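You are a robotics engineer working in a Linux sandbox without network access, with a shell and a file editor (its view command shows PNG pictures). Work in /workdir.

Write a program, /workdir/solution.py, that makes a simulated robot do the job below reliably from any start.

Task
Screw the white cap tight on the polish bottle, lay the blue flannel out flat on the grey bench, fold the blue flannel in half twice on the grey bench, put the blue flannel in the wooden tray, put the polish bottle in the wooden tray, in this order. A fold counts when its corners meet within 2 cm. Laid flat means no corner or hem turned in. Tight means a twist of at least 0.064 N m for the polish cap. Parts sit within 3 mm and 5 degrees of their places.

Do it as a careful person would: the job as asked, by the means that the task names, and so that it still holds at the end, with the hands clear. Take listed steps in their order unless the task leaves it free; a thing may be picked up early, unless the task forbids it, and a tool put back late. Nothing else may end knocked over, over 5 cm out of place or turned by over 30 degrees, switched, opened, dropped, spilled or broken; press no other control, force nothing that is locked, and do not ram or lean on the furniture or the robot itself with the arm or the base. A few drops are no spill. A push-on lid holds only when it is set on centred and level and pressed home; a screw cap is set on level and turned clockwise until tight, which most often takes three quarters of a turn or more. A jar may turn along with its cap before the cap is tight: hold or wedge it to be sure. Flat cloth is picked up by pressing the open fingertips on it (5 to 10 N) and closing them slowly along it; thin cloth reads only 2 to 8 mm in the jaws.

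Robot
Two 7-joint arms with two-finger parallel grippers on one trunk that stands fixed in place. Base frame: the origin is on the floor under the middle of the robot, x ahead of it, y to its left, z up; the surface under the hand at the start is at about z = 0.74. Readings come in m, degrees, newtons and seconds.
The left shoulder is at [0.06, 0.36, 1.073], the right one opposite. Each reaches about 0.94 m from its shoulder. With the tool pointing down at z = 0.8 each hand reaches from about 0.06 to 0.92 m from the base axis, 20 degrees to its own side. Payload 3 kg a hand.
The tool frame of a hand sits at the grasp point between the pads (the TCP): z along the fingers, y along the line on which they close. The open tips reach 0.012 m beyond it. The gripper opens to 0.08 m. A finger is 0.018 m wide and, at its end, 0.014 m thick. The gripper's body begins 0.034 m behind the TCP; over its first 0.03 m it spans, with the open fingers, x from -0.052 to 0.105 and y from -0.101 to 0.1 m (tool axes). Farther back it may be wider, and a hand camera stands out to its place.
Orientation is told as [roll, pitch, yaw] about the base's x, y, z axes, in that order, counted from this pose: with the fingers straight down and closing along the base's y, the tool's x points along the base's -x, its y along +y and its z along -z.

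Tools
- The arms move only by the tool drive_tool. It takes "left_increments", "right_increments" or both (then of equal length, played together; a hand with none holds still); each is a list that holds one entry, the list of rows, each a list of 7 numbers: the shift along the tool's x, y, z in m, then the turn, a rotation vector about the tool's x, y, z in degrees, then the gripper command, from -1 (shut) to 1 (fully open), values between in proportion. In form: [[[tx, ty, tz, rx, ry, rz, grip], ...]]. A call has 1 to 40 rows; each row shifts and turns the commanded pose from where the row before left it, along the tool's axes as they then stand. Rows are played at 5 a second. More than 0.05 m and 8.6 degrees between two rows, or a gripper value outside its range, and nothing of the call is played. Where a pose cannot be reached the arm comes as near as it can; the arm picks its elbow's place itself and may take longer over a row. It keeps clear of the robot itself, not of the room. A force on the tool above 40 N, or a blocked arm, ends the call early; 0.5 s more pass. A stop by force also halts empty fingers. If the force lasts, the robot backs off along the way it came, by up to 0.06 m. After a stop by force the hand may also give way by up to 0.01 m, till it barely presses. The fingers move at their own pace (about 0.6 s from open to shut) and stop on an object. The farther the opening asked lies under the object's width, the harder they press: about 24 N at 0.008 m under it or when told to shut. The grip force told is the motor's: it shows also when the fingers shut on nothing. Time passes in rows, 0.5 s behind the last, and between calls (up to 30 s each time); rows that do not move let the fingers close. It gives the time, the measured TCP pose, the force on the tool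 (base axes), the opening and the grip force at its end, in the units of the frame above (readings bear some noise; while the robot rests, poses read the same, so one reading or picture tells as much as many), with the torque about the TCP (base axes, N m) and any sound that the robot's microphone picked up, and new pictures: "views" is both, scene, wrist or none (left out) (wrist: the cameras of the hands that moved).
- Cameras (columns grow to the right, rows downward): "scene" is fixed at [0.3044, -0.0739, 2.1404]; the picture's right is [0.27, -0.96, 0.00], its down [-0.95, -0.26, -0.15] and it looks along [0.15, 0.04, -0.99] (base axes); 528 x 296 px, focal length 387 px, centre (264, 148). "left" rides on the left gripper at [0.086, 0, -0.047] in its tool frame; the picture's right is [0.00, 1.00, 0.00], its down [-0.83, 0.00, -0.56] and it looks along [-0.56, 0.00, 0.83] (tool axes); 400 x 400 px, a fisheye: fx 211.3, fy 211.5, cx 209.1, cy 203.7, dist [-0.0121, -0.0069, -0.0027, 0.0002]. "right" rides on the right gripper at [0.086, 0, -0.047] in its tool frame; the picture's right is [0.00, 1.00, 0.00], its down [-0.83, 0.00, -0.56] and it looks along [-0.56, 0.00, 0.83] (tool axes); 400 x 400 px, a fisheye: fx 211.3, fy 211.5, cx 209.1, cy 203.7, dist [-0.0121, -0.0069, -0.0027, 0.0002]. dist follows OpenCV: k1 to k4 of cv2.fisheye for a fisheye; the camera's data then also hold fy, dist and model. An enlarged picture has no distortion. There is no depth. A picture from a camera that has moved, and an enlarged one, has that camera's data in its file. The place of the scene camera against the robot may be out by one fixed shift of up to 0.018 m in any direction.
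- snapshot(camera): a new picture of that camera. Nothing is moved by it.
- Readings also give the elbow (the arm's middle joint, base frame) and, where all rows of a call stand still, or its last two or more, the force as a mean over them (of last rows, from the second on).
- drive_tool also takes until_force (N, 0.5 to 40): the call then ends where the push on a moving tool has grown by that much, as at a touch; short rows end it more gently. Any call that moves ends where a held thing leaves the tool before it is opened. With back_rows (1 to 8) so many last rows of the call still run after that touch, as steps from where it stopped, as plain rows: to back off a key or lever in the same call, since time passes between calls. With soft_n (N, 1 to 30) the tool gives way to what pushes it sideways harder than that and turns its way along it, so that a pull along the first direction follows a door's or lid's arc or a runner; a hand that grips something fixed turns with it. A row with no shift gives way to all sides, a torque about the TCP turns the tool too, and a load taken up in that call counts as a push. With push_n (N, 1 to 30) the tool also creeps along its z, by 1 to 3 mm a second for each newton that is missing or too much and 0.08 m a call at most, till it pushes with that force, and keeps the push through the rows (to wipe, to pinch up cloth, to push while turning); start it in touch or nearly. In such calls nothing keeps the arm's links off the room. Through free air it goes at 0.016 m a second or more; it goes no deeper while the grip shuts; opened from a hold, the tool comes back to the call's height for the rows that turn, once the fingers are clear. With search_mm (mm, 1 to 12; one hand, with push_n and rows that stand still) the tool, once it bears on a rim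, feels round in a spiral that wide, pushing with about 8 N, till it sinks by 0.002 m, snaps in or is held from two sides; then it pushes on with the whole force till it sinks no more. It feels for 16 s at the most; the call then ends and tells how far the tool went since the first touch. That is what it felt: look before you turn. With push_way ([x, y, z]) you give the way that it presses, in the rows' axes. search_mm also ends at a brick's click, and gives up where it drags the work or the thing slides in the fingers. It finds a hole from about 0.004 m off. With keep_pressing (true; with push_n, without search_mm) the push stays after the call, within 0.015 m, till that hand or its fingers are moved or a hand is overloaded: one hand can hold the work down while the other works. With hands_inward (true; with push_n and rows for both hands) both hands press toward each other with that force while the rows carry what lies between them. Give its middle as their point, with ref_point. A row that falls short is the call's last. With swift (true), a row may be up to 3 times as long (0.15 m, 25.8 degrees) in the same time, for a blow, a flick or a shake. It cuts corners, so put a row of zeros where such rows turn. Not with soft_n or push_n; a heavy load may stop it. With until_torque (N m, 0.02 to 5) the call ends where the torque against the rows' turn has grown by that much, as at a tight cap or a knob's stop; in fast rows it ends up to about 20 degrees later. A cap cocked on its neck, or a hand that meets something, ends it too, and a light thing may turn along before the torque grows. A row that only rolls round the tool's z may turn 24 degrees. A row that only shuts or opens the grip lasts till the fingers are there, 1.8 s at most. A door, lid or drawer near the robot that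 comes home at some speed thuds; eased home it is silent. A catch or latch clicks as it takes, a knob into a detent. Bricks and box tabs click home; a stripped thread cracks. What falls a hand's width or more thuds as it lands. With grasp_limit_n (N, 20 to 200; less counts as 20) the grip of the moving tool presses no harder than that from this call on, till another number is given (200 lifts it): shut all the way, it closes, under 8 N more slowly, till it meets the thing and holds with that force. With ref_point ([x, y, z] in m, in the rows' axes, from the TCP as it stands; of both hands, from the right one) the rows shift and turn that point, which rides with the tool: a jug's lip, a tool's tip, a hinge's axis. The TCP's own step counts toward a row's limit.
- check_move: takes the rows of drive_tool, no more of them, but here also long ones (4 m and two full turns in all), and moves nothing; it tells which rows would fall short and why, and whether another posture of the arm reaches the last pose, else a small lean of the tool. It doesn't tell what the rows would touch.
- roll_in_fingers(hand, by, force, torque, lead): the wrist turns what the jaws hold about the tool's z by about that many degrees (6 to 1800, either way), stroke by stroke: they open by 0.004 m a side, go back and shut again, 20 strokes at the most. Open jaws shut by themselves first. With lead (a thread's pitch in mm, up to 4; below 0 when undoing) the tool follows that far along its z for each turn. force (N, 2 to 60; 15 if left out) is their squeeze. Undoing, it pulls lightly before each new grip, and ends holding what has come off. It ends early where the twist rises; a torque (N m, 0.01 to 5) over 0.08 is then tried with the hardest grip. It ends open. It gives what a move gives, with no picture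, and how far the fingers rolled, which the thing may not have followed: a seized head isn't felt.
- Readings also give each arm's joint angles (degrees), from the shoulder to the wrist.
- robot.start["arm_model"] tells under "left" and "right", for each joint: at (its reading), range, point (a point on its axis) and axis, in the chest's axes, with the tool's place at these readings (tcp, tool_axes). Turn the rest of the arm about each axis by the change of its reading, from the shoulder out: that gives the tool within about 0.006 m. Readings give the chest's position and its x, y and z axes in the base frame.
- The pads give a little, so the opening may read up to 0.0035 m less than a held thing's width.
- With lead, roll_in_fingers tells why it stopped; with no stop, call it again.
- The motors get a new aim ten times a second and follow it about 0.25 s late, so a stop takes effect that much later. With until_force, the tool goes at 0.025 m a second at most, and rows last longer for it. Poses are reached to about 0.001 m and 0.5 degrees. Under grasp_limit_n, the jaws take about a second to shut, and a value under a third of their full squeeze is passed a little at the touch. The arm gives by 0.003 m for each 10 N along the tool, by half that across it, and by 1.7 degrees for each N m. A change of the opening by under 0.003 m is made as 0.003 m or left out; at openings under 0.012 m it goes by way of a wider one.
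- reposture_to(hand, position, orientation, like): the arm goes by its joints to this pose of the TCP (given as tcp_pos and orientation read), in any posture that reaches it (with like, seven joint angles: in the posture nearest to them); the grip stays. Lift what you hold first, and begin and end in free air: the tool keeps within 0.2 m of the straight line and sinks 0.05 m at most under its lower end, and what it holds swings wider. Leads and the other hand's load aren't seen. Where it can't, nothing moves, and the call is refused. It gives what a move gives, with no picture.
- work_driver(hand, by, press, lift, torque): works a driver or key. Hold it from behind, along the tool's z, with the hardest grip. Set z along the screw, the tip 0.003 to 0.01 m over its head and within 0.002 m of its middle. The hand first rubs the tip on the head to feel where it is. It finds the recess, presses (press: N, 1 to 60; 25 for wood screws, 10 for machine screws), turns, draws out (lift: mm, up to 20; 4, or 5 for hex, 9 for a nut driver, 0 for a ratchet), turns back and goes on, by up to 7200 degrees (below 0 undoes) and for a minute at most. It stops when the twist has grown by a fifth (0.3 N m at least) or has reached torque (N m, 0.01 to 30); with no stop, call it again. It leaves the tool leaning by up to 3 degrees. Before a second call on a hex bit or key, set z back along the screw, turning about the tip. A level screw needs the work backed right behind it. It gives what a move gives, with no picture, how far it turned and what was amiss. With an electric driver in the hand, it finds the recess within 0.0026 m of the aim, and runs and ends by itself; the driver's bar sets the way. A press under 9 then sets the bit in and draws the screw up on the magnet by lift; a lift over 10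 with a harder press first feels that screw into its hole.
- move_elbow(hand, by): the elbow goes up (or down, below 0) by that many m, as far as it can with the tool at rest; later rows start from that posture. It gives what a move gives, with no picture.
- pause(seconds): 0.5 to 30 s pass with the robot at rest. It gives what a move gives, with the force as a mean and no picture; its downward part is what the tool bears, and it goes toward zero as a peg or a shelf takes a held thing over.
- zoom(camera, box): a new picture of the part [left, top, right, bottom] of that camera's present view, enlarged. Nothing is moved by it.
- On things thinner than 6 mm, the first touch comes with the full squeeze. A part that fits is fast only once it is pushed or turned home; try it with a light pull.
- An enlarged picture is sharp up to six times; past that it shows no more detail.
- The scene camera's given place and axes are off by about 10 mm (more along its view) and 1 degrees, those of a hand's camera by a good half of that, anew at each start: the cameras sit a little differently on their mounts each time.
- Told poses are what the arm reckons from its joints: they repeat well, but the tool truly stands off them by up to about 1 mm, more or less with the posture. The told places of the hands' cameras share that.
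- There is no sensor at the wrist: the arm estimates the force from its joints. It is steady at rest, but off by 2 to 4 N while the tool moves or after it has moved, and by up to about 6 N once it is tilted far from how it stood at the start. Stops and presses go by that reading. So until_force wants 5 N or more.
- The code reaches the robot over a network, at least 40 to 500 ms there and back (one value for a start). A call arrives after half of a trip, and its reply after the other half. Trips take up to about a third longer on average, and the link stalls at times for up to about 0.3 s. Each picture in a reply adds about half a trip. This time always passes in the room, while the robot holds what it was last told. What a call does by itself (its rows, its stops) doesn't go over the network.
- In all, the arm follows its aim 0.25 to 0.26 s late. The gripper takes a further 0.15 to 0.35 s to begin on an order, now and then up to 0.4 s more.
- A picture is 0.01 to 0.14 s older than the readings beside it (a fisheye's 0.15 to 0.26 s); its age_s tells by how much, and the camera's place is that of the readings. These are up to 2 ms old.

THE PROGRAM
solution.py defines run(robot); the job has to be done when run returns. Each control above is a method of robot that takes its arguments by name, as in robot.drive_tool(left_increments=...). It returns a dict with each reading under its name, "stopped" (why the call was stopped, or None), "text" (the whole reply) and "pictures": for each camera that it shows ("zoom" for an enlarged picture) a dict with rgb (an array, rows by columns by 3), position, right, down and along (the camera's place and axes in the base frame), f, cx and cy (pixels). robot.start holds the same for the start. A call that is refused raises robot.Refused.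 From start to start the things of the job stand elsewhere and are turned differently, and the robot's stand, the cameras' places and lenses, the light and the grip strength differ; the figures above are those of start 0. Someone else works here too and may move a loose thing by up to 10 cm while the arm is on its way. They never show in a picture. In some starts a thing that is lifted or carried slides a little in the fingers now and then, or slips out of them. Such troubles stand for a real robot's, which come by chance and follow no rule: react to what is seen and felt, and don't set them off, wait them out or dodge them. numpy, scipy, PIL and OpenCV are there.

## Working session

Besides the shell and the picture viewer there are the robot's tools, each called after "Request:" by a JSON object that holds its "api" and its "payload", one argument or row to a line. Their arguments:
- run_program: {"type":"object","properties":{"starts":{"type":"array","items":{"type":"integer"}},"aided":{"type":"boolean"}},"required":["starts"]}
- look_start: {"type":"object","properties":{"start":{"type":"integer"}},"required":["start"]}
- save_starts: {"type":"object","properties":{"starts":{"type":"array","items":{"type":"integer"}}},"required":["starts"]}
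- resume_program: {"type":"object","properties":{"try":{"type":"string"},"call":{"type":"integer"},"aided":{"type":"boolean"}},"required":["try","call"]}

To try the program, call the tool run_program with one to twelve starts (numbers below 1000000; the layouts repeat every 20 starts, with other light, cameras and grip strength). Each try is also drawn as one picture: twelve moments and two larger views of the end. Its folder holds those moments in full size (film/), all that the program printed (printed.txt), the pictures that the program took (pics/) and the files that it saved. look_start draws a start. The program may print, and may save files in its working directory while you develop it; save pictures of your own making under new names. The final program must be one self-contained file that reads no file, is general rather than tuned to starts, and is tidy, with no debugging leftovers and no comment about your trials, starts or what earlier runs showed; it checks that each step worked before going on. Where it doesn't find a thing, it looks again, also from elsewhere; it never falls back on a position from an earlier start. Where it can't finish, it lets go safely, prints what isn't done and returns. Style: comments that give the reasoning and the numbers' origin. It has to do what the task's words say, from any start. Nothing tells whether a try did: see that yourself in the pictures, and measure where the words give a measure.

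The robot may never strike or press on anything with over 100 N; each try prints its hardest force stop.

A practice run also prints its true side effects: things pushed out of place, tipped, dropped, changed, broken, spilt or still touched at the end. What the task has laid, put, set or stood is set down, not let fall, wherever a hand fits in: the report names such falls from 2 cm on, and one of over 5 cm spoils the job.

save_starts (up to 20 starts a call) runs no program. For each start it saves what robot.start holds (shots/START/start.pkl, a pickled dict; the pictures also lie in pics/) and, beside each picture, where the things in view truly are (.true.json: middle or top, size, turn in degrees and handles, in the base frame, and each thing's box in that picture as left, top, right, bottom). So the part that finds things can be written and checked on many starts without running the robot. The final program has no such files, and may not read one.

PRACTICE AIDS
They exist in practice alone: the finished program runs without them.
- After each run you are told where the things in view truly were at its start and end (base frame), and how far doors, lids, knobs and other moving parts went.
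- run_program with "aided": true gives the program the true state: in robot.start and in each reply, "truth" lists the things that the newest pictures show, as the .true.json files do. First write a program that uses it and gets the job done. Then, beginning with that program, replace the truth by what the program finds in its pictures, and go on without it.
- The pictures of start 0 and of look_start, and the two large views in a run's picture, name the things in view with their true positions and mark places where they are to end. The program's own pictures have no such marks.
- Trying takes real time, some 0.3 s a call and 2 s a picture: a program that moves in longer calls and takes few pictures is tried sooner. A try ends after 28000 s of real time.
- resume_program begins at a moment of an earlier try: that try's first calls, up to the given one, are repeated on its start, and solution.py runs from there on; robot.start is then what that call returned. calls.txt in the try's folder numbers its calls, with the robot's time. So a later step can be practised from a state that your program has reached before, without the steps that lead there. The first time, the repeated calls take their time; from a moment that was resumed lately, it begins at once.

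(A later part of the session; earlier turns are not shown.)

```bash
cd /workdir; ls; wc -l src/*.py dev/*.py; cat src/d_cloth.py
```

```text
dev
pics
runs
shots
solution.py
src
start0
   235 src/a_motion.py
   396 src/b_vision.py
   101 src/c_eyes.py
   612 src/d_cloth.py
   338 src/e_bottle.py
    29 src/f_job.py
     8 dev/acc.py
    43 dev/ba.py
    13 dev/box.py
    38 dev/cal.py
    13 dev/cl.py
    58 dev/cor.py
    47 dev/end.py
    56 dev/exp.py
   101 dev/exp029.py
    39 dev/exp030.py
    18 dev/exp034.py
    10 dev/exp040.py
     7 dev/exp043.py
    22 dev/exp044.py
     9 dev/exp048.py
    30 dev/exp078.py
    43 dev/exp081.py
    56 dev/exp082.py
    19 dev/exp_cap.py
    29 dev/exp_fold_conv.py
     1 dev/exp_full.py
    43 dev/exp_mid1.py
    26 dev/f2.py
    24 dev/flat9.py
     8 dev/fr.py
     9 dev/fs.py
    15 dev/fs2.py
    13 dev/fs3.py
    39 dev/hook.py
    17 dev/keeps.py
    13 dev/lay.py
    59 dev/lib0.py
    62 dev/lib1.py
    94 dev/lib2.py
    23 dev/lk.py
    11 dev/looks.py
    11 dev/looks_all.py
    86 dev/mock.py
    14 dev/mont.py
    17 dev/names.py
    16 dev/ov.py
    34 dev/pair.py
    18 dev/par.py
    16 dev/pm.py
    11 dev/sh.py
    14 dev/site0.py
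     9 dev/src.py
    14 dev/st.py
     9 dev/t1.py
    10 dev/t10.py
    21 dev/t11.py
    17 dev/t12.py
    14 dev/t13.py
     8 dev/t14.py
    17 dev/t15.py
    11 dev/t2.py
    12 dev/t20.py
    20 dev/t21.py
    18 dev/t22.py
    18 dev/t23.py
    10 dev/t24.py
    22 dev/t25.py
    19 dev/t26.py
     9 dev/t3.py
    10 dev/t4.py
    14 dev/t5.py
    29 dev/t6.py
     9 dev/t7.py
     5 dev/t8.py
    14 dev/t9.py
     2 dev/var.py
    19 dev/vis.py
     9 dev/wm.py
  3433 total


# ---------------------------------------------------------------- the flannel

SHORT, LONG = 0.314, 0.392      # the flannel's sides
INSET = 0.029                   # from a corner's tip to the middle of a pinch: both fingertips lie on the cloth
SPAN = 0.034                    # opening for that pinch
HELD = 0.0015                   # two plies read 0.002 or more, empty jaws 0.001 or less


class Flannel:
    def __init__(self, arms, eyes, site):
        self.arms, self.eyes, self.site = arms, eyes, site
        self.middle, self.radius = np.array([site.front + 0.23, site.left - 0.2]), 0.2
        self.laid_by = []       # where the hands last let go of it after it had hung
        self.crease = 0.0       # the bearing of the first fold, as seen from the flannel's middle
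        self.cramped = 0        # the least lean for the second fold's free hand

    def look(self, yaw=None, aside=0.0, hand=RIGHT):
        """The flannel's outline, seen from above."""
        for _ in range(4):
            self.picture = picture = self.eyes.survey(hand, self.middle, self.radius, yaw, aside)
            white = self.eyes.white[hand]
            rough = flannel_outline(Plan([picture], self.middle, 0.4, grain=0.002), white)
            if rough is None:
                raise Failed("the flannel is not to be seen")
            middle, radius = cv2.minEnclosingCircle(rough.astype("f4"))
            whole = open_view(picture, on_bench(middle + (rough - middle) * 1.06)).all()
            self.middle, self.radius = np.array(middle), radius + 0.02
            if whole:
                break
        sharp = self.eyes.enlarged(hand, picture, self.middle, self.radius)
        self.plan = Plan([picture, sharp], self.middle, self.radius + 0.02)
        outline = flannel_outline(self.plan, white)
        keep('look', self.plan.rgb.astype('u1'), self.plan.origin, outline)  # DEV
        return outline

    def close_look(self, hand, xy, z=BENCH + 0.002):
        """The outline round a place in the hand's present picture."""
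        plan = Plan([self.eyes.picture(hand)], xy, 0.1, z)
        outline = flannel_outline(plan, self.eyes.white[hand])
        keep('near', plan.rgb.astype('u1'), plan.origin, outline)  # DEV
        if outline is None:
            raise Failed("the flannel is not where it was")
        return outline

    def corner_near(self, hand, tip, within=0.06):
        near = [c for c in holds_on(self.close_look(hand, tip), tip) if np.linalg.norm(c.tip - tip) < within]
        return min(near, key=lambda c: c.flaw + np.linalg.norm(c.tip - tip) / 0.015, default=None)

    def press(self, hand, q, lowest=BENCH + TIPS - 0.004):
        """Sets the fingertips down on what lies under pose q."""
        arms = self.arms
        start = max(q[2], lowest + 0.014)
        arms.must({hand: [moved(q, z=start + 0.02), moved(q, z=start)]})
        arms.go({hand: [moved(q, z=lowest)]}, step=0.002, until_force=5)

    def stroke(self, hand, by, opening, push):
        """Opens or shuts the jaws slowly while the tips press on the cloth and the hand moves `by`."""
        here, before = self.arms.pose[hand], self.arms.opening[hand]
        count = max(4, int(abs(opening - before) / 0.004))
        path = [(moved(here, by * k / count), before + (opening - before) * k / count) for k in range(count + 1)]
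        return self.arms.go({hand: [None] + path}, push_n=push)

    def pinch(self, hand, corner, yaw):
        """Pinches up the cloth at a corner. The hand moves inward by half the opening as it
        shuts, so that the rest of the cloth stays where it is. True if the jaws hold it."""
        arms = self.arms
        q = pose(corner.tip + INSET * corner.way, 0.76, yaw)
        arms.must({hand: [(moved(q, z=0.82), SPAN)]})
        self.press(hand, q)
        self.stroke(hand, corner.way * SPAN / 2, 0.0, 7)
        return arms.go({hand: [moved(arms.pose[hand], up=0.025)]}) and arms.width[hand] > HELD

    def way_over(self, hand, corner, twist, wound):
        yaw = within_wrist(hand, corner.tip, unwrapped(bearing(corner.way), wound) + twist, 18)
        above = pose(corner.tip + INSET * corner.way, HOVER, yaw)
        here = self.arms.pose[hand]
        return [(moved(here, z=max(here[2], HOVER)), SPAN), moved(above, z=max(HOVER, min(here[2], 0.95))), above]

    def take(self, hand, corner, twists, wound):
        """Tries to pinch a corner with each twist in turn, looking closely before each try. A twist
        is the hand's yaw less the bearing of the corner's bisector, which is counted from near
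        `wound`. Cloth buckles more readily one way than the other. Returns the twist that took."""
        for twist in twists:
            path = self.way_over(hand, corner, twist, wound)
            if not self.arms.can({hand: path}):
                continue
            self.arms.must({hand: path}, look=True)
            corner = self.corner_near(hand, corner.tip)
            if corner is None:
                return None
            print('take', hand, twist, _r(corner.tip), _r(corner.way), corner.flaw); cloth()  # DEV
            yaw = self.way_over(hand, corner, twist, wound)[-1][3]
            if self.pinch(hand, corner, yaw):
                return yaw - unwrapped(bearing(corner.way), wound)
        return None

    def unpinch(self, hand, twist):
        """Sets a pinch down and undoes it: the opening fingertips spread the cloth out again."""
        arms = self.arms
        way = heading(arms.pose[hand][3] - twist)
        # coming down inward turns the dangling tip outward, so that it isn't tucked under
        here = moved(arms.pose[hand], way * 0.02, z=BENCH + TIPS + 0.004)
        arms.must({hand: [here]}, step=0.005)
        arms.go({hand: [moved(here, z=BENCH + TIPS - 0.004)]}, step=0.002, until_force=5)
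        self.stroke(hand, -way * (SPAN / 2 + 0.026), SPAN, 5)
        arms.must({hand: [moved(arms.pose[hand], up=0.04)]})

    def check_held(self):
        if min(self.arms.width.values()) < HELD:
            raise Failed("the flannel is not in both hands")

    def let_go(self):
        """Lays whatever part of the flannel is still held down along its place, and opens."""
        arms, site = self.arms, self.site
        holding = [h for h in HANDS if arms.opening[h] < 0.002 and arms.width[h] > HELD]
        empty = [h for h in HANDS if h not in holding and arms.pose[h][2] < 0.95]
        if empty:
            arms.go({h: [(moved(arms.pose[h], (0, 0.02 * SIDE[h]), up=0.04), 0.04)] for h in empty})
        if len(holding) == 1:
            arms.park(OTHER[holding[0]])
        if any(arms.pose[h][2] > 0.87 for h in holding):
            middle = np.mean([arms.pose[h][:2] for h in holding], 0)
            by = np.array([site.front + 0.42, site.left - 0.17]) - middle
            by *= next((k for k in np.linspace(1, 0.1, 10) if all(
                reaching(h, moved(arms.pose[h], k * by, z=0.78, lean=(0, 0)), 20) is not None for h in holding)), 0)
            arms.go({h: [moved(arms.pose[h], 0.25 * by, z=min(arms.pose[h][2], 1.0)),
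                         moved(arms.pose[h], by, z=0.79, lean=(0, 0))] for h in holding}, step=0.03)
            self.middle, self.radius = middle + by / 2, 0.3
            self.laid_by = [arms.pose[h][:2] for h in holding]
        if holding:
            arms.go({h: [moved(arms.pose[h], z=min(arms.pose[h][2], 0.785))] for h in holding}, step=0.02)
            arms.go({h: [(None, 0.04)] * 3 + [moved(arms.pose[h], (0, 0.02 * SIDE[h]), z=CLEAR)] for h in holding})

    def push_aside(self):
        """Slides the heap away from the tray, to lay bare what its edge covers."""
        sheet = Sheet(self.look())
        self.slide(sheet, np.array([sheet.middle[0], max(sheet.middle[1] - 0.08, self.site.left - 0.32)]), 0)

    def choose_pair(self, outline, tried, brought):
        """Two places for the left and the right hand, with a hem between them that has the cloth
        on its near or right side. What hung lowest is a true corner, and the hem that hangs from
        a true corner leads to the next one, so that each round comes nearer to a good pair.
        `brought` is the last pair's places if the left one has just been brought into reach."""
        holds = holds_on(outline, SHOULDER[LEFT][:2])
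        if area(outline) > 0.7 * SHORT * LONG and not brought:
            sheet = Sheet(outline)
            return [min(holds, key=lambda c: np.linalg.norm(c.tip - sheet.corners[k])) for k in (0, 3)]

        def cost(pair):
            a, b = pair
            chord, askew = np.linalg.norm(a.tip - b.tip), wrap(bearing(b.tip - a.tip) + 90)
            hem = (a.index - b.index) % len(outline) * 0.001
            far = np.linalg.norm(a.tip - SHOULDER[LEFT][:2])
            if brought:
                place = np.linalg.norm(a.tip - brought[0]) / 0.01 + min(np.linalg.norm(b.tip - brought[1]) / 0.03, 3)
            elif self.laid_by:
                place = a.tip[0] / 0.05 + far / 0.15 + 10 * (a.tip[0] > self.laid_by[0][0] - 0.09)
            else:
                place = far / 0.06
            failed = sum(np.linalg.norm(c.tip - tip) < 0.02 for c in pair for tip in tried)
            # one free hem runs straight and is as long as a side
            return (1.5 * a.flaw + b.flaw + 8 * (1 - chord / hem) + max(0, 0.26 - hem, hem - 0.41) / 0.05 + place
                    + 2 * failed + max(0, askew - 90, -askew) / 40 + 100 * (not -60 < askew < 160)
                    + 1000 * max(0, 0.14 - chord))

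        return min(((a, b) for a in holds for b in holds if a.index != b.index), key=cost)

    def bring_near(self, corner, other):
        """The right hand drags a corner to where the left one reaches it, and no farther to the
        right than the other corner. Returns its new place."""
        arms, site = self.arms, self.site
        twist = self.take(RIGHT, corner, (90, 0, 90), bearing(outward(RIGHT, corner.tip)))
        if twist is None:
            raise Failed("a corner of the flannel cannot be pinched")
        here = arms.pose[RIGHT]
        goal = np.array([site.front + 0.09, site.left - 0.04])
        for xy in np.linspace(here[:2], goal, 20):
            if np.linalg.norm(xy - SHOULDER[LEFT][:2]) < 0.73 and xy[1] > other.tip[1] - 0.05:
                break
        arms.must({RIGHT: [moved(here, z=0.79), pose(xy, 0.79, here[3])]}, step=0.03)
        self.unpinch(RIGHT, twist)
        return xy - INSET * heading(here[3] - twist)

    def take_pair(self, a, b):
        """The left hand pinches corner a and the right one b. Returns their twists."""
        arms = self.arms
        askew = wrap(bearing(b.tip - a.tip) + 90)
        twist = self.take(RIGHT, b, (0, -90, 0), askew + 135)
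        if twist is None:
            raise Failed("a corner of the flannel cannot be pinched")
        # neighbouring corners buckle crosswise to each other
        twists = (-90, 0, -90) if twist > -45 else (0, -90, 0)
        here = arms.pose[RIGHT]
        xy, radius = here[:2], max(np.linalg.norm(here[:2] - a.tip), 0.24)
        # the right hand swings round corner a till its arm leaves room for the left one
        for shift in (0, 0.04, 0.04, 0.05, 0.06, 0.06, 0.06, 0.06, 0.06):
            aside = unit(unit(xy - a.tip) + [0, -1.5])
            xy = xy + shift * aside
            xy = a.tip + unit(xy - a.tip) * min(np.linalg.norm(xy - a.tip), radius + 0.02)
            arms.must({RIGHT: [pose(xy, 0.80, within_wrist(RIGHT, xy, here[3], 40), -30 * aside)]}, step=0.025)
            path = self.way_over(LEFT, a, twists[0], askew - 135)
            if arms.can({LEFT: path + [moved(path[-1], 0.03 * a.way + 0.015 * aside, z=0.76)]}):
                break
        twists = {RIGHT: twist, LEFT: self.take(LEFT, a, twists, askew - 135)}
        if twists[LEFT] is None:
            arms.park(LEFT)
            arms.must({RIGHT: [moved(here, z=0.79)]}, step=0.025)
            self.unpinch(RIGHT, twist)
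            raise Failed("a corner of the flannel cannot be pinched")
        return twists

    def hang_and_lay(self, twists):
        """Hangs the flannel out taut before the bench, and draws it on over the front edge, which
        combs it flat."""
        arms, site = self.arms, self.site
        # Up and round until the hands stand side by side, leaning apart so that the arms keep clear.
        start = dict(arms.pose)
        middle, gap = (start[LEFT] + start[RIGHT])[:2] / 2, (start[LEFT] - start[RIGHT])[:2]
        yaw = {h: -135 * SIDE[h] + twists[h] for h in HANDS}
        hang = np.array([max(site.front - 0.02, 0.25), site.left - SHORT / 2])
        paths = {h: [] for h in HANDS}
        for share, z, lean in [(0, 0.82, 15), (0.15, 0.95, 22), (0.55, 1.08, 22), (1, 1.13, 10)]:
            across = heading(bearing(gap) + min(1, 1.6 * share) * wrap(90 - bearing(gap)))
            apart = np.linalg.norm(gap) + share * max(0, 0.23 - np.linalg.norm(gap))
            for h in HANDS:
                paths[h].append(pose(middle + share * (hang - middle) + SIDE[h] * across * apart / 2, z,
                                     start[h][3] + share * (yaw[h] - start[h][3]),
                                     -SIDE[h] * unit(across + [0, 1.5]) * (lean if share or h == LEFT else 28)))
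        arms.must(paths, step=0.035)
        arms.go({RIGHT: [moved(arms.pose[RIGHT], (0, arms.pose[LEFT][1] - 0.37 - arms.pose[RIGHT][1]))]},
                step=0.004, until_force=6)
        self.check_held()
< truncated lines 323-449 >
...: [kept_over(q, 0.004 + (RIM if h == LEFT else BENCH)) for q in path]
                        for h, path in paths.items()}, step=step, turn=6, look=True)
        cloth('carry')  # DEV
        self.check_held()

    def gather(self, grasp, span):
        """Sets the hands' fingertips down, and shuts them slowly while they press on the cloth."""
        arms = self.arms
        arms.must({h: [(moved(grasp[h], up=0.04), span), moved(grasp[h], up=0.013)] for h in grasp})
        for hand in grasp:
            arms.go({hand: [moved(grasp[hand], up=-0.004)]}, step=0.002, until_force=5)
        self.shut(grasp, 7)
        cloth('swept')  # DEV

    def shut(self, hands, push):
        """Cloth that gives way between the tips can end such a call early, so it is taken up again."""
        arms = self.arms
        for _ in range(3):
            shares = np.linspace(1, 0, 2 + int(max(arms.width[h] for h in hands) / 0.005))
            if arms.go({h: [None] + [(None, k * arms.width[h]) for k in shares] + [None] * 2 for h in hands}, push_n=push):
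                break

    def fold_once(self, sheet):
        """Pinches up the middle line at both hems, lifts it till the halves hang together, and
        draws them onto the bench over its front edge, which combs both plies taut."""
        arms, site = self.arms, self.site
        near_left, near_right, far_right, far_left = sheet.corners
        ends = {LEFT: near_left + unit(far_left - near_left) * LONG / 2,
                RIGHT: near_right + unit(far_right - near_right) * LONG / 2}
        left = unit(ends[LEFT] - ends[RIGHT])
        grasp = {h: pose(ends[h] - SIDE[h] * left * 0.016, BENCH + TIPS, bearing(left) - 180 * (h == LEFT))
                 for h in HANDS}
        grasp[LEFT] = reaching(LEFT, grasp[LEFT], 21, -left)
        if grasp[LEFT] is None:
            raise Failed("the flannel lies out of the left hand's reach")
        arms.must({h: [(moved(grasp[h], z=0.95), 0.052), moved(grasp[h], z=0.80)] for h in HANDS}, turn=8.4)
        self.gather(grasp, 0.052)
        start = dict(arms.pose)
        apart = np.linalg.norm((start[LEFT] - start[RIGHT])[:2])
        y = {LEFT: site.left - 0.03, RIGHT: site.left - 0.03 - apart}
        top, hang, end = BENCH + LONG / 2 + 0.03, max(site.front - 0.025, 0.24), site.front + LONG / 2 + 0.01
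        self.carry([{h: moved(start[h], z=0.775) for h in HANDS}], 0.025)
        self.carry([{h: moved(start[h], z=top) for h in HANDS}]
                   + [{h: pose((x, y[h]), z, -90 * SIDE[h]) for h in HANDS} for x, z in [
            (start[LEFT][0], top), ((start[LEFT][0] + hang) / 2, top), (hang, top), (hang, V['zhang']),
            (site.front + 0.02, V['zedge']), (site.front + 0.08, V['zdrag']), (end, V['zdrag'])]], 0.02)
        arms.must({h: [(None, 0.03)] * 3 + [moved(arms.pose[h], z=CLEAR)] for h in HANDS})
        self.middle, self.radius = np.array([end - LONG / 4, y[LEFT] - apart / 2]), 0.21

    def slide(self, sheet, middle, turn):
        """Slides and turns the folded flannel under the open fingertips: the plies grip each
        other better than the bench, so they move as one."""
        arms, site = self.arms, self.site
        # the fingertips stand apart along the longer side, with the wrist in the middle of its range
        easiest = bearing(outward(RIGHT, sheet.middle)) + 45 - turn / 2
        yaw = easiest + wrap(2 * (bearing(sheet.ahead) + 90 * (sheet.length > sheet.width) - easiest)) / 2
        if not (yaw_fits(RIGHT, sheet.middle, yaw) and yaw_fits(RIGHT, middle, yaw + turn)):
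            yaw = easiest
        q = pose(sheet.middle, 0.77, yaw)
        arms.park(LEFT)
        arms.must({RIGHT: [(moved(arms.pose[RIGHT], z=max(arms.pose[RIGHT][2], CLEAR)), 0.08), moved(q, z=CLEAR)]}, turn=8.4)
        self.press(RIGHT, q)
        here = arms.pose[RIGHT]
        # it turns where its corners stay clear of the tray and on the bench
        radius = np.hypot(sheet.length, sheet.width) / 2
        free = np.array([max(here[0], site.front + radius), min(here[1], site.left - radius)])
        path = [pose(free, here[2], yaw), pose(free, here[2], yaw + turn)] if abs(turn) > 20 else []
        arms.go({RIGHT: [None] + path + [pose(middle, here[2], yaw + turn)]}, step=0.01, turn=5, push_n=4)
        self.middle, self.crease = arms.pose[RIGHT][:2], self.crease + arms.pose[RIGHT][3] - here[3]
        arms.must({RIGHT: [moved(arms.pose[RIGHT], z=CLEAR)]})

    def square_corner(self, hand, guess, a, b):
        """Where two edges meet in the hand's picture; a and b point inward along them."""
        outline = self.close_look(hand, guess, BENCH + 0.003)
        near = outline[np.linalg.norm(outline - guess, axis=1) < 0.09]
        if len(near) == 0:
            raise Failed("a corner of the flannel is not to be seen")
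        inside = near[(near @ (a + b)).argmin()] + 0.03 * (a + b)
        return edge_along(outline, inside, -a) + edge_along(outline, inside, -b) - inside

    def fold_again(self, sheet):
        """Sweeps up the near end of both plies and lays it on the far end. `spine` is the hand
        on the side of the first fold; it leans aside, as the hands are only 0.14 m apart."""
        arms, spine, ahead, left = self.arms, self.spine, sheet.ahead, sheet.left
        corners, targets = dict(zip(HANDS, sheet.corners[:2])), dict(zip(HANDS, sheet.corners[:1:-1]))
        span, over = V['span'], V['over']
        inset = {h: V['sinset'] if h == spine else V['inset'] for h in HANDS}

        def at(hand, xy, z, pitch=0):
            return pose(xy, z, bearing(left) - 180 * (hand == LEFT), -SIDE[hand] * lean[hand] * left + pitch * ahead)

        def over_corner(hand, z):
            return at(hand, corners[hand] + (over + span / 2) * ahead - SIDE[hand] * inset[hand] * left, z, V['tilt'])

        # the least lean at which the arms keep clear of each other with 0.006 m to spare
        for on_hems in range(self.cramped, 22, 3):
            lean = {spine: 21 if spine == RIGHT else 14, OTHER[spine]: on_hems}
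            way = [(0, 0.05, 0.93), (0, -0.003, 0.84), (0, -0.003, 0.755), (0.1, -0.003, 0.85), (0.17, -0.003, 0.77)]
            if arms.can({h: [moved(over_corner(h, z), x * ahead + SIDE[h] * y * left) for x, y, z in way] for h in HANDS}):
                break
        self.cramped = min(21, on_hems + 6)     # should it have to be done again
        print('# lean', lean)  # DEV
        for hand in (RIGHT, LEFT):
            here, above = arms.pose[hand], over_corner(hand, 0.84)
            arms.must({hand: [(moved(here, z=max(here[2], CLEAR)), span), moved(above, 0.05 * SIDE[hand] * left, z=0.9),
                              above]}, turn=8.4, look=True)
            corners[hand] = self.square_corner(hand, corners[hand], ahead, -SIDE[hand] * left)
        self.gather({h: over_corner(h, BENCH + TIPS) for h in HANDS}, span)
        print('# swept', _r(corners[RIGHT]), _r(corners[LEFT]), arms.width)  # DEV
        start, held = dict(arms.pose), span + over
        apart = (start[LEFT] - start[RIGHT])[:2] @ left
        # The far end is drawn nearer till the left hand can reach it.
        drawn = 0.0
        while drawn < 0.12 and reaching(LEFT, at(LEFT, targets[LEFT] - (drawn + span / 2 + 0.01) * ahead, 0.77), 12) is None:
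            drawn += 0.005
        radius = SHORT / 2 - held

        def height(angle):
            return max(V['zrel'], BENCH + TIPS + 0.9 * radius * np.sin(angle))

        self.carry([{h: at(h, start[h][:2] + (radius * (1 - np.cos(a)) - back) * ahead, height(a)) for h in HANDS}
                    for back, a in zip([0] + [drawn] * 4, np.radians([0, 0, 30, 60, 90]))], 0.02)
        targets = {h: targets[h] - (drawn + span / 2) * ahead for h in HANDS}
        free = OTHER[spine]
        for angles in ([70, 45], [25, 0]):
            targets = {h: self.square_corner(h, targets[h], -ahead, -SIDE[h] * left) for h in HANDS}
            left = unit(targets[LEFT] - targets[RIGHT])
            ahead = -leftward(left)
            print('# target', _r(targets[RIGHT]), _r(targets[LEFT]))  # DEV
            end = {free: targets[free] - SIDE[free] * (inset[free] + V['inward']) * left}
            end[spine] = end[free] + SIDE[spine] * apart * left
            self.carry([{h: at(h, end[h] - (held + V['short'] + radius * (1 - np.cos(a))) * ahead, height(a),
                               -V['pitch'] * np.cos(a)) for h in HANDS} for a in np.radians(angles)], 0.015)
        here = dict(arms.pose)
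        arms.must({h: [(None, 0.08)] * 4 for h in HANDS}, look=True)
        cloth('opened')  # DEV
        if V['wipe']:
            arms.must({h: [moved(here[h], -0.01 * ahead, z=V['wipe']), moved(here[h], (0.04 + held + 0.015) * ahead, z=V['wipe'])]
                       for h in HANDS}, step=0.008, look=True)
            cloth('wiped')  # DEV
        arms.must({h: [moved(arms.pose[h], 0.02 * SIDE[h] * left, z=CLEAR)] for h in HANDS})
        self.middle, self.radius = (targets[LEFT] + targets[RIGHT]) / 2 - SHORT / 4 * ahead, 0.15

    def turn_for_second_fold(self, sheet):
        """Turns the strip so that the end where its lower ply stands out is the near one.
        Returns it with the hand on the side of its fold."""
        site = self.site
        middle = np.array([max(site.front + 0.015, 0.345) + SHORT / 2, site.left - 0.015 - LONG / 4])
        self.slide(sheet, middle, wrap(90 * SIDE[self.spine] - bearing(sheet.ahead)))

    def measures(self, sheet, *sides):
        """Whether the sheet is a clean rectangle with these sides."""
        off = np.sort([sheet.length, sheet.width]) - np.sort(sides)
        return np.all((-0.016 < off) & (off < 0.014)) and sheet.gaps.max() < 0.02 and sheet.dent < 0.015

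    def attempt(self, step, sheet, before, after):
        """Does a step, and again while it has left the flannel as it was. Returns the new Sheet."""
        for _ in range(3):
            try:
                step(sheet)
            except Failed as trouble:
                print('# trouble', trouble)  # DEV
                self.let_go()
            sheet = Sheet(self.look())
            cloth(step.__name__)  # DEV
            print('# sheet', _r([sheet.length, sheet.width, sheet.dent]), _r(sheet.gaps), _r(sheet.corners))  # DEV
            if self.measures(sheet, *after):
                return sheet
            if not self.measures(sheet, *before):
                break
        raise Failed("a fold of the flannel has not come out even")

    def fold(self, sheet):
        """Folds the flat flannel twice. Returns it as a Sheet."""
        self.measure(sheet)
        corners = sheet.corners
        self.spine = LEFT if (corners[0] + corners[3] - corners[1] - corners[2]) @ sheet.ahead > 0 else RIGHT
        print('# skew', unit(corners[0] + corners[3] - corners[1] - corners[2]) @ sheet.ahead)  # DEV
        flat, once, twice = (LONG, SHORT), (LONG / 2, SHORT), (LONG / 2, SHORT / 2)
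        sheet = self.attempt(self.fold_once, sheet, flat, once)
        sheet = self.attempt(self.turn_for_second_fold, sheet, once, once)
        return self.attempt(self.fold_again, sheet, once, twice)

    def spread_and_fold(self):
        """A fold that comes out uneven is undone by laying the flannel out anew."""
        for _ in range(3):
            sheet = self.spread()
            try:
                return self.fold(sheet)
            except Failed as trouble:
                print('# trouble', trouble)  # DEV
                self.let_go()
        raise Failed("the flannel's folds do not come out even")

    # ------------------------------------------------------------ into the tray

    def draw_in(self, sheet, along, span):
        """Scoops up the first fold, which faces the tray and wraps all four plies, and draws the
        flannel over the rim by it."""
        arms, tray = self.arms, self.site.tray
        left, held = sheet.left, span - 0.005
        edge = edge_along(sheet.outline, sheet.middle, left)
        # 0.011 m past the middle, so that the trailing corners do not stay on the rim
        end = pose(tray.at(along, LONG / 4 - held + 0.011), 0.776, bearing(tray.along))
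        above = pose(edge - (held - span / 2) * left, 0.82, bearing(sheet.ahead), -5 * left)
        hand = RIGHT if in_reach(RIGHT, moved(above, z=BENCH + TIPS)) and reaching(RIGHT, end, 8) is not None else LEFT
        arms.park(OTHER[hand])
        arms.must({hand: [(moved(arms.pose[hand], z=max(arms.pose[hand][2], 0.93)), span), moved(above, z=0.93), above]},
                  turn=8.4, look=True)
        seen = edge_along(self.close_look(hand, edge, BENCH + 0.005), edge - 0.04 * left, left)
        print('# transfer', hand, _r(seen - edge))  # DEV
        self.press(hand, moved(above, seen - edge, z=0.77 + 0.02 * (tray.outside(edge) < 0.01)))
        self.shut([hand], 8)
        arms.must({hand: [moved(arms.pose[hand], up=0.02, lean=(0, 0))]})
        cloth('scoop')  # DEV
        if arms.width[hand] < 0.006:        # four plies read over 0.007
            arms.must({hand: [moved(arms.pose[hand], up=-0.015)] + [(None, span)] * 3})
            raise Failed("not all plies are in the jaws")
        # the hand stays high till the trailing edge is over the rim
        arms.must({hand: [moved(arms.pose[hand], 0.02 * left, z=0.82), moved(end, -0.015 * tray.across, z=0.82),
                          moved(end, -0.006 * tray.across, z=0.805), end]}, step=0.012)
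        cloth('down')  # DEV
        arms.must({hand: [(None, 0.02)] * 3 + [moved(end, z=CLEAR)]}, step=0.015)
        self.middle = tray.at(along, 0)

    def into_tray(self, sheet):
        """Lays the folded flannel across the tray's near end. Returns its outline there."""
        site = self.site
        site.look_at_tray()
        along = SHORT / 4 + 0.025 - TRAY[0] / 2
        for span in (0.048, 0.054, 0.06, 0.06):
            tray = site.tray
            try:
                if tray.outside(sheet.outline).min() > 0:
                    beside = tray.at(along, -TRAY[1] / 2 - 0.05 - LONG / 4)
                    self.crease += wrap(4 * (bearing(sheet.ahead) - self.crease)) / 4
                    turn = wrap(bearing(tray.across) - self.crease)
                    if abs(turn) > 5 or np.linalg.norm(sheet.middle - beside) > 0.015:
                        self.slide(sheet, beside, turn)
                        sheet = Sheet(self.look())
                cloth('slid')  # DEV
                self.draw_in(sheet, along, span)
            except Failed as trouble:
                print('# trouble', trouble)  # DEV
                self.let_go()
            site.look_at_tray()
            sheet = Sheet(self.look(hand=handier(self.middle)))
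            cloth('tray')  # DEV
            print('# outside', site.tray.outside(sheet.outline).max(), _r([sheet.length, sheet.width, sheet.dent]), _r(sheet.gaps))  # DEV
            if site.tray.outside(sheet.outline).max() < 0:
                return sheet.outline
        raise Failed("the flannel does not lie in the tray")
```

```bash
cd /workdir; cat dev/exp082.py; cat dev/box.py; cat dev/hook.py; cat dev/exp_full.py; cat dev/mk.sh
```

```text
def peek(F,hand,xy,ahead,out,tag):
    arms=F.arms
    yaw=bearing(leftward(ahead))-180*(hand==LEFT)
    arms.park(OTHER[hand])
    arms.must({hand:[(moved(arms.pose[hand],z=0.9),0.08),pose(xy-0.018*(ahead+out),0.86,yaw)]},look=True)
    keep('free',F.eyes.enlarged(hand,F.eyes.picture(hand),xy,0.05),F.eyes.white[hand],xy,ahead,out); cloth(tag)
def fold_one_hand(F,sheet):
    """strip lies across; the free edges are near. way: direction of the carry"""
    arms=F.arms; hand=RIGHT; out=-sheet.ahead; way=sheet.left*V['way']
    corner,target=(sheet.corners[1],sheet.corners[0])[::V['way']]
    span,over,inset=V['span'],V['over'],V['inset']
    yaw=bearing(sheet.ahead)
    print('# lean',{'x':0,RIGHT:0})
    q=pose(corner+(over+span/2)*way-inset*out,0.87,yaw,V['tilt']*way)
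    arms.must({hand:[(moved(arms.pose[hand],z=max(arms.pose[hand][2],CLEAR)),span),q]},turn=8.4,look=True)
    outline=F.close_look(hand,q[:2]+0.04*out,BENCH+0.003)
    edge=edge_along(outline,q[:2]+0.02*way+0.02*out,-way)-0.02*out; side=edge_along(outline,q[:2]+0.02*way,out); inset=(side-q[:2])@out
    F.gather({hand:pose(edge+(over+span/2)*way,BENCH+TIPS,yaw,V['tilt']*way)},span)
    start,held=arms.pose[hand],span+over; radius=SHORT/2-held
    def height(a): return max(V['zrel'],BENCH+TIPS+0.9*radius*np.sin(a))
    arms.must({hand:[pose(start[:2]+radius*(1-np.cos(a))*way,height(a),yaw) for a in np.radians([0,30,60,90])]},step=0.02,look=True); cloth('carry')
    target=target-span/2*way
    for angles in ([70,45],[25,0]):
        target=F.square_corner(hand,target,-way,-out); print('# target',_r(target))
        end=target-(inset+V['inward'])*out
        arms.must({hand:[pose(end-(held+V['short']+radius*(1-np.cos(a)))*way,height(a),yaw) for a in np.radians(angles)]},step=0.015,look=True); cloth('carry')
    here=arms.pose[hand]
    arms.must({hand:[(None,0.08)]*4},look=True); cloth('opened')
    F.middle,F.radius=target-SHORT/4*way-LONG/4*out,0.15
    if V['wipe']:
        if V['span']>0.05: arms.must({hand:[moved(here,(held+0.02)*way)]},step=0.015,look=True); cloth('pushed')
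        arms.must({hand:[moved(arms.pose[hand],z=0.86)]},look=True); cloth('lifted')
        q=pose(target-(LONG/2-0.02)*out-0.11*way,0.86,yaw)
        arms.must({hand:[(q,0.0),moved(q,z=0.80),moved(q,z=V['wipe'])]})
        arms.must({hand:[moved(q,0.125*way,z=V['wipe'])]},step=0.012,look=True); cloth('wiped')
    arms.must({hand:[moved(arms.pose[hand],z=CLEAR)]})
    F.middle,F.radius=target-SHORT/4*way-LONG/4*out,0.15
def glance(F,xy,tag,yaw=0):
    arms=F.arms
    arms.must({RIGHT:[(moved(arms.pose[RIGHT],z=0.9),0.08),pose(xy+0.03*heading(yaw),0.86,yaw)]},look=True)
    keep(tag,F.eyes.enlarged(RIGHT,F.eyes.picture(RIGHT),xy,0.05),F.eyes.white[RIGHT],xy,0,0); cloth('fixed')
def run(robot):
    arms,eyes,site,F=sandbox(robot,globals().get('L%d'%START,L1005)); n=RUN()
    F.middle,F.radius=np.array([site.front+0.11,site.left-0.19]),0.21
    var={82:dict(way=1,inset=0.08,short=0.004,far=0.5),83:dict(way=1,inset=0.12,short=0.004,wipe=0.768),84:dict(way=1,inset=0.07,short=0.004,wipe=0.768),85:dict(way=1,inset=0.075,short=0.004,wipe=0.768,span=0.078)}
    V.update(var.get(n,var[82])); print('# variant',var.get(n))
    try:
        sheet=report(F,'fold_once')
        if n==82:
            for k in (0,1): glance(F,sheet.corners[k],'end')
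        fold_one_hand(F,sheet)
        sheet=report(F,'fold_again')
        xy=sheet.corners[0 if V['way']>0 else 1]
        arms.must({RIGHT:[(moved(arms.pose[RIGHT],z=0.9),0.08),pose(xy+[0.0,-0.02*V['way']],0.9,0),pose(xy+[0.0,-0.02*V['way']],0.80,0,(8,0))]},look=True)
        keep('side',eyes.enlarged(RIGHT,eyes.picture(RIGHT),xy+[0,-0.02*V['way']],0.04))
    except Failed as e: print('FAILED',e)
def sandbox(robot,log):
    """log: the 'cal' line (and the '# mount' error) of the try that is resumed"""
    robot=Spy(robot); arms=Arms(robot); eyes=Eyes(arms)
    eyes.error={LEFT:np.array(log[0])*1e-3,RIGHT:np.array(log[1])*1e-3}; eyes.white={LEFT:np.array(log[2]),RIGHT:np.array(log[3])}
    s=Site.__new__(Site); s.eyes=eyes; s.pictures={}; s.front=log[4]; s.tray=Tray(log[5],log[6]); s.left=s.tray.right-0.02
    return arms,eyes,s,Flannel(arms,eyes,s)
L290=([-1.0,2.9,-3.3,3.3,-1.0,-3.9],[-9.3,-3.0,4.7,2.4,-3.3,0.5],[0.0132,-0.0419],[-0.0011,-0.0221],0.26,(0.544,-0.04),-3)
def report(F,tag):
    sheet=Sheet(F.look()); cloth(tag); print('# sheet', _r([sheet.length, sheet.width, sheet.dent]), _r(sheet.gaps), _r(sheet.corners)); return sheet
L960=([-2.9,4.6,-1.2,0.7,-0.8,-2.7],[3.4,-3.6,0.0,-1.0,-3.1,-4.1],[0.015,-0.0435],[-0.0188,-0.030],0.311,(0.634,-0.013),-12.65)
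L961=([3.7,0.4,-2.3,-7.6,0.1,5.3],[1.7,1.4,-1.2,2.3,-5.6,9.4],[0.1119,-0.1136],[0.0421,-0.0911],0.313,(0.621,0.022),2.38)
L1005=([5.8, 3.9, -4.1, 0.7, 0.0, -2.1],[-5.9, -2.6, 1.7, -1.2, -8.8, 6.6],[-0.012,-0.0001],[-0.0855,0.0139],0.262,(0.633,0.151),-0.03)
L1019=([2.6, 1.8, -4.1, -3.6, -0.5, 1.9],[4.1, 4.7, -6.0, -5.7, 6.4, -8.0],[0.0887,-0.0848],[0.0531,-0.0484],0.362,(0.62,-0.02),-1.14)

import time as _time, pickle as _pickle, os as _os, sys as _sys
_L=[]; _D=[]; TRUTH={}
def print(*a):
    _L.append(" ".join(str(x) for x in a)); open("log.txt","w").write("\n".join(_L)+"\n")
def _r(v,n=3): return np.round(np.asarray(v,float),n).tolist()
def _see(r):
    for t in r.get('truth') or []: TRUTH[t['name']]=t
def cloth(tag=''):
    f=TRUTH.get('blue flannel')
    if not f: return None
    C=np.array(f['own_corners'])
    print('S',tag,C.tolist(),f['lies_open'],f['top_z'],'sides',[round(float(np.linalg.norm(C[i]-C[(i+1)%4])),3) for i in range(4)]); return C
def things(tag):
    c,b=TRUTH.get('polish cap'),TRUTH.get('polish bottle')
    if c and b: print('T',tag,'cap',c['centre'],c['tilt'],'bot',b['centre'],b['tilt'],'rel',(c['yaw']-b['yaw'])%360)
def keep(tag,*things):
    _D.append((tag,things,dict(TRUTH))); _pickle.dump(_D,open('keep.pkl','wb'))
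class Spy:
    def __init__(s,robot): s.r=robot; s.start=robot.start; s.Refused=robot.Refused; s.n=0; s.t=robot.start.get('time_s',0); _see(robot.start)
    def __getattr__(s,name):
        def call(**kw):
            t0=_time.time(); r=getattr(s.r,name)(**kw); s.n+=1; _see(r)
            for k,p in (r.get('pictures') or {}).items(): cv2.imwrite('c%03d_%s.jpg'%(s.n,k),p['rgb'][:,:,::-1],[1,92])
            f=_sys._getframe(1)
            while f.f_code.co_name in('go','must','can','note'): f=f.f_back
            tag='%d %s:%s'%(s.n,f.f_code.co_name,f.f_lineno)
            ex=' | '.join(l for l in r['text'].split('\n') if not l.startswith(('left_','right_','chest','time_s','left joints','right joints','stopped','stops so far')))
            if name=='check_move': print(tag,'check',ex[:200])
            elif 'time_s' in r and 'left_tcp_pos' in r:
                hs=[h for h in HANDS if h+'_increments' in kw or kw.get('hand')==h] or HANDS
                print(tag,'t%.0f+%.1f(%.0f)'%(r['time_s'],r['time_s']-s.t,_time.time()-t0),*['%s%s%s w%.1f F%s q%s'%(h[0],_r(r[h+'_tcp_pos']),np.round(r[h+'_orientation']).astype(int).tolist(),1000*r[h+'_width'],np.round(r[h+'_contact_force']).astype(int).tolist(),np.round(r[h+'_joint angles']).astype(int).tolist()) for h in hs],(r['stopped'] or '')[:110],ex[:220]); s.t=r['time_s']
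            return r
        return call
import re as _re
START=int((_re.findall(r"start(\d+)",_os.getcwd()) or [0])[-1])
def RUN(): return int(_re.findall(r"(\d+)_start",_os.getcwd())[-1]) if '_start' in _os.getcwd() else int(_os.environ.get('N',48))
V=dict(zhang=0.82,zedge=0.78,zdrag=0.765,span=0.044,over=-0.005,tilt=3,inset=0.024,sinset=0.022,slean=14,clean=0,zrel=0.775,inward=-0.001,short=0.009,pitch=0,wipe=0.763,tspan=0.034)
_run=run
def run(robot): _run(Spy(robot))
cd /workdir; cat src/*.py dev/hook.py dev/box.py dev/exp.py > solution.py; python3 -c "import ast;ast.parse(open('solution.py').read())"
python3 dev/names.py solution.py
```

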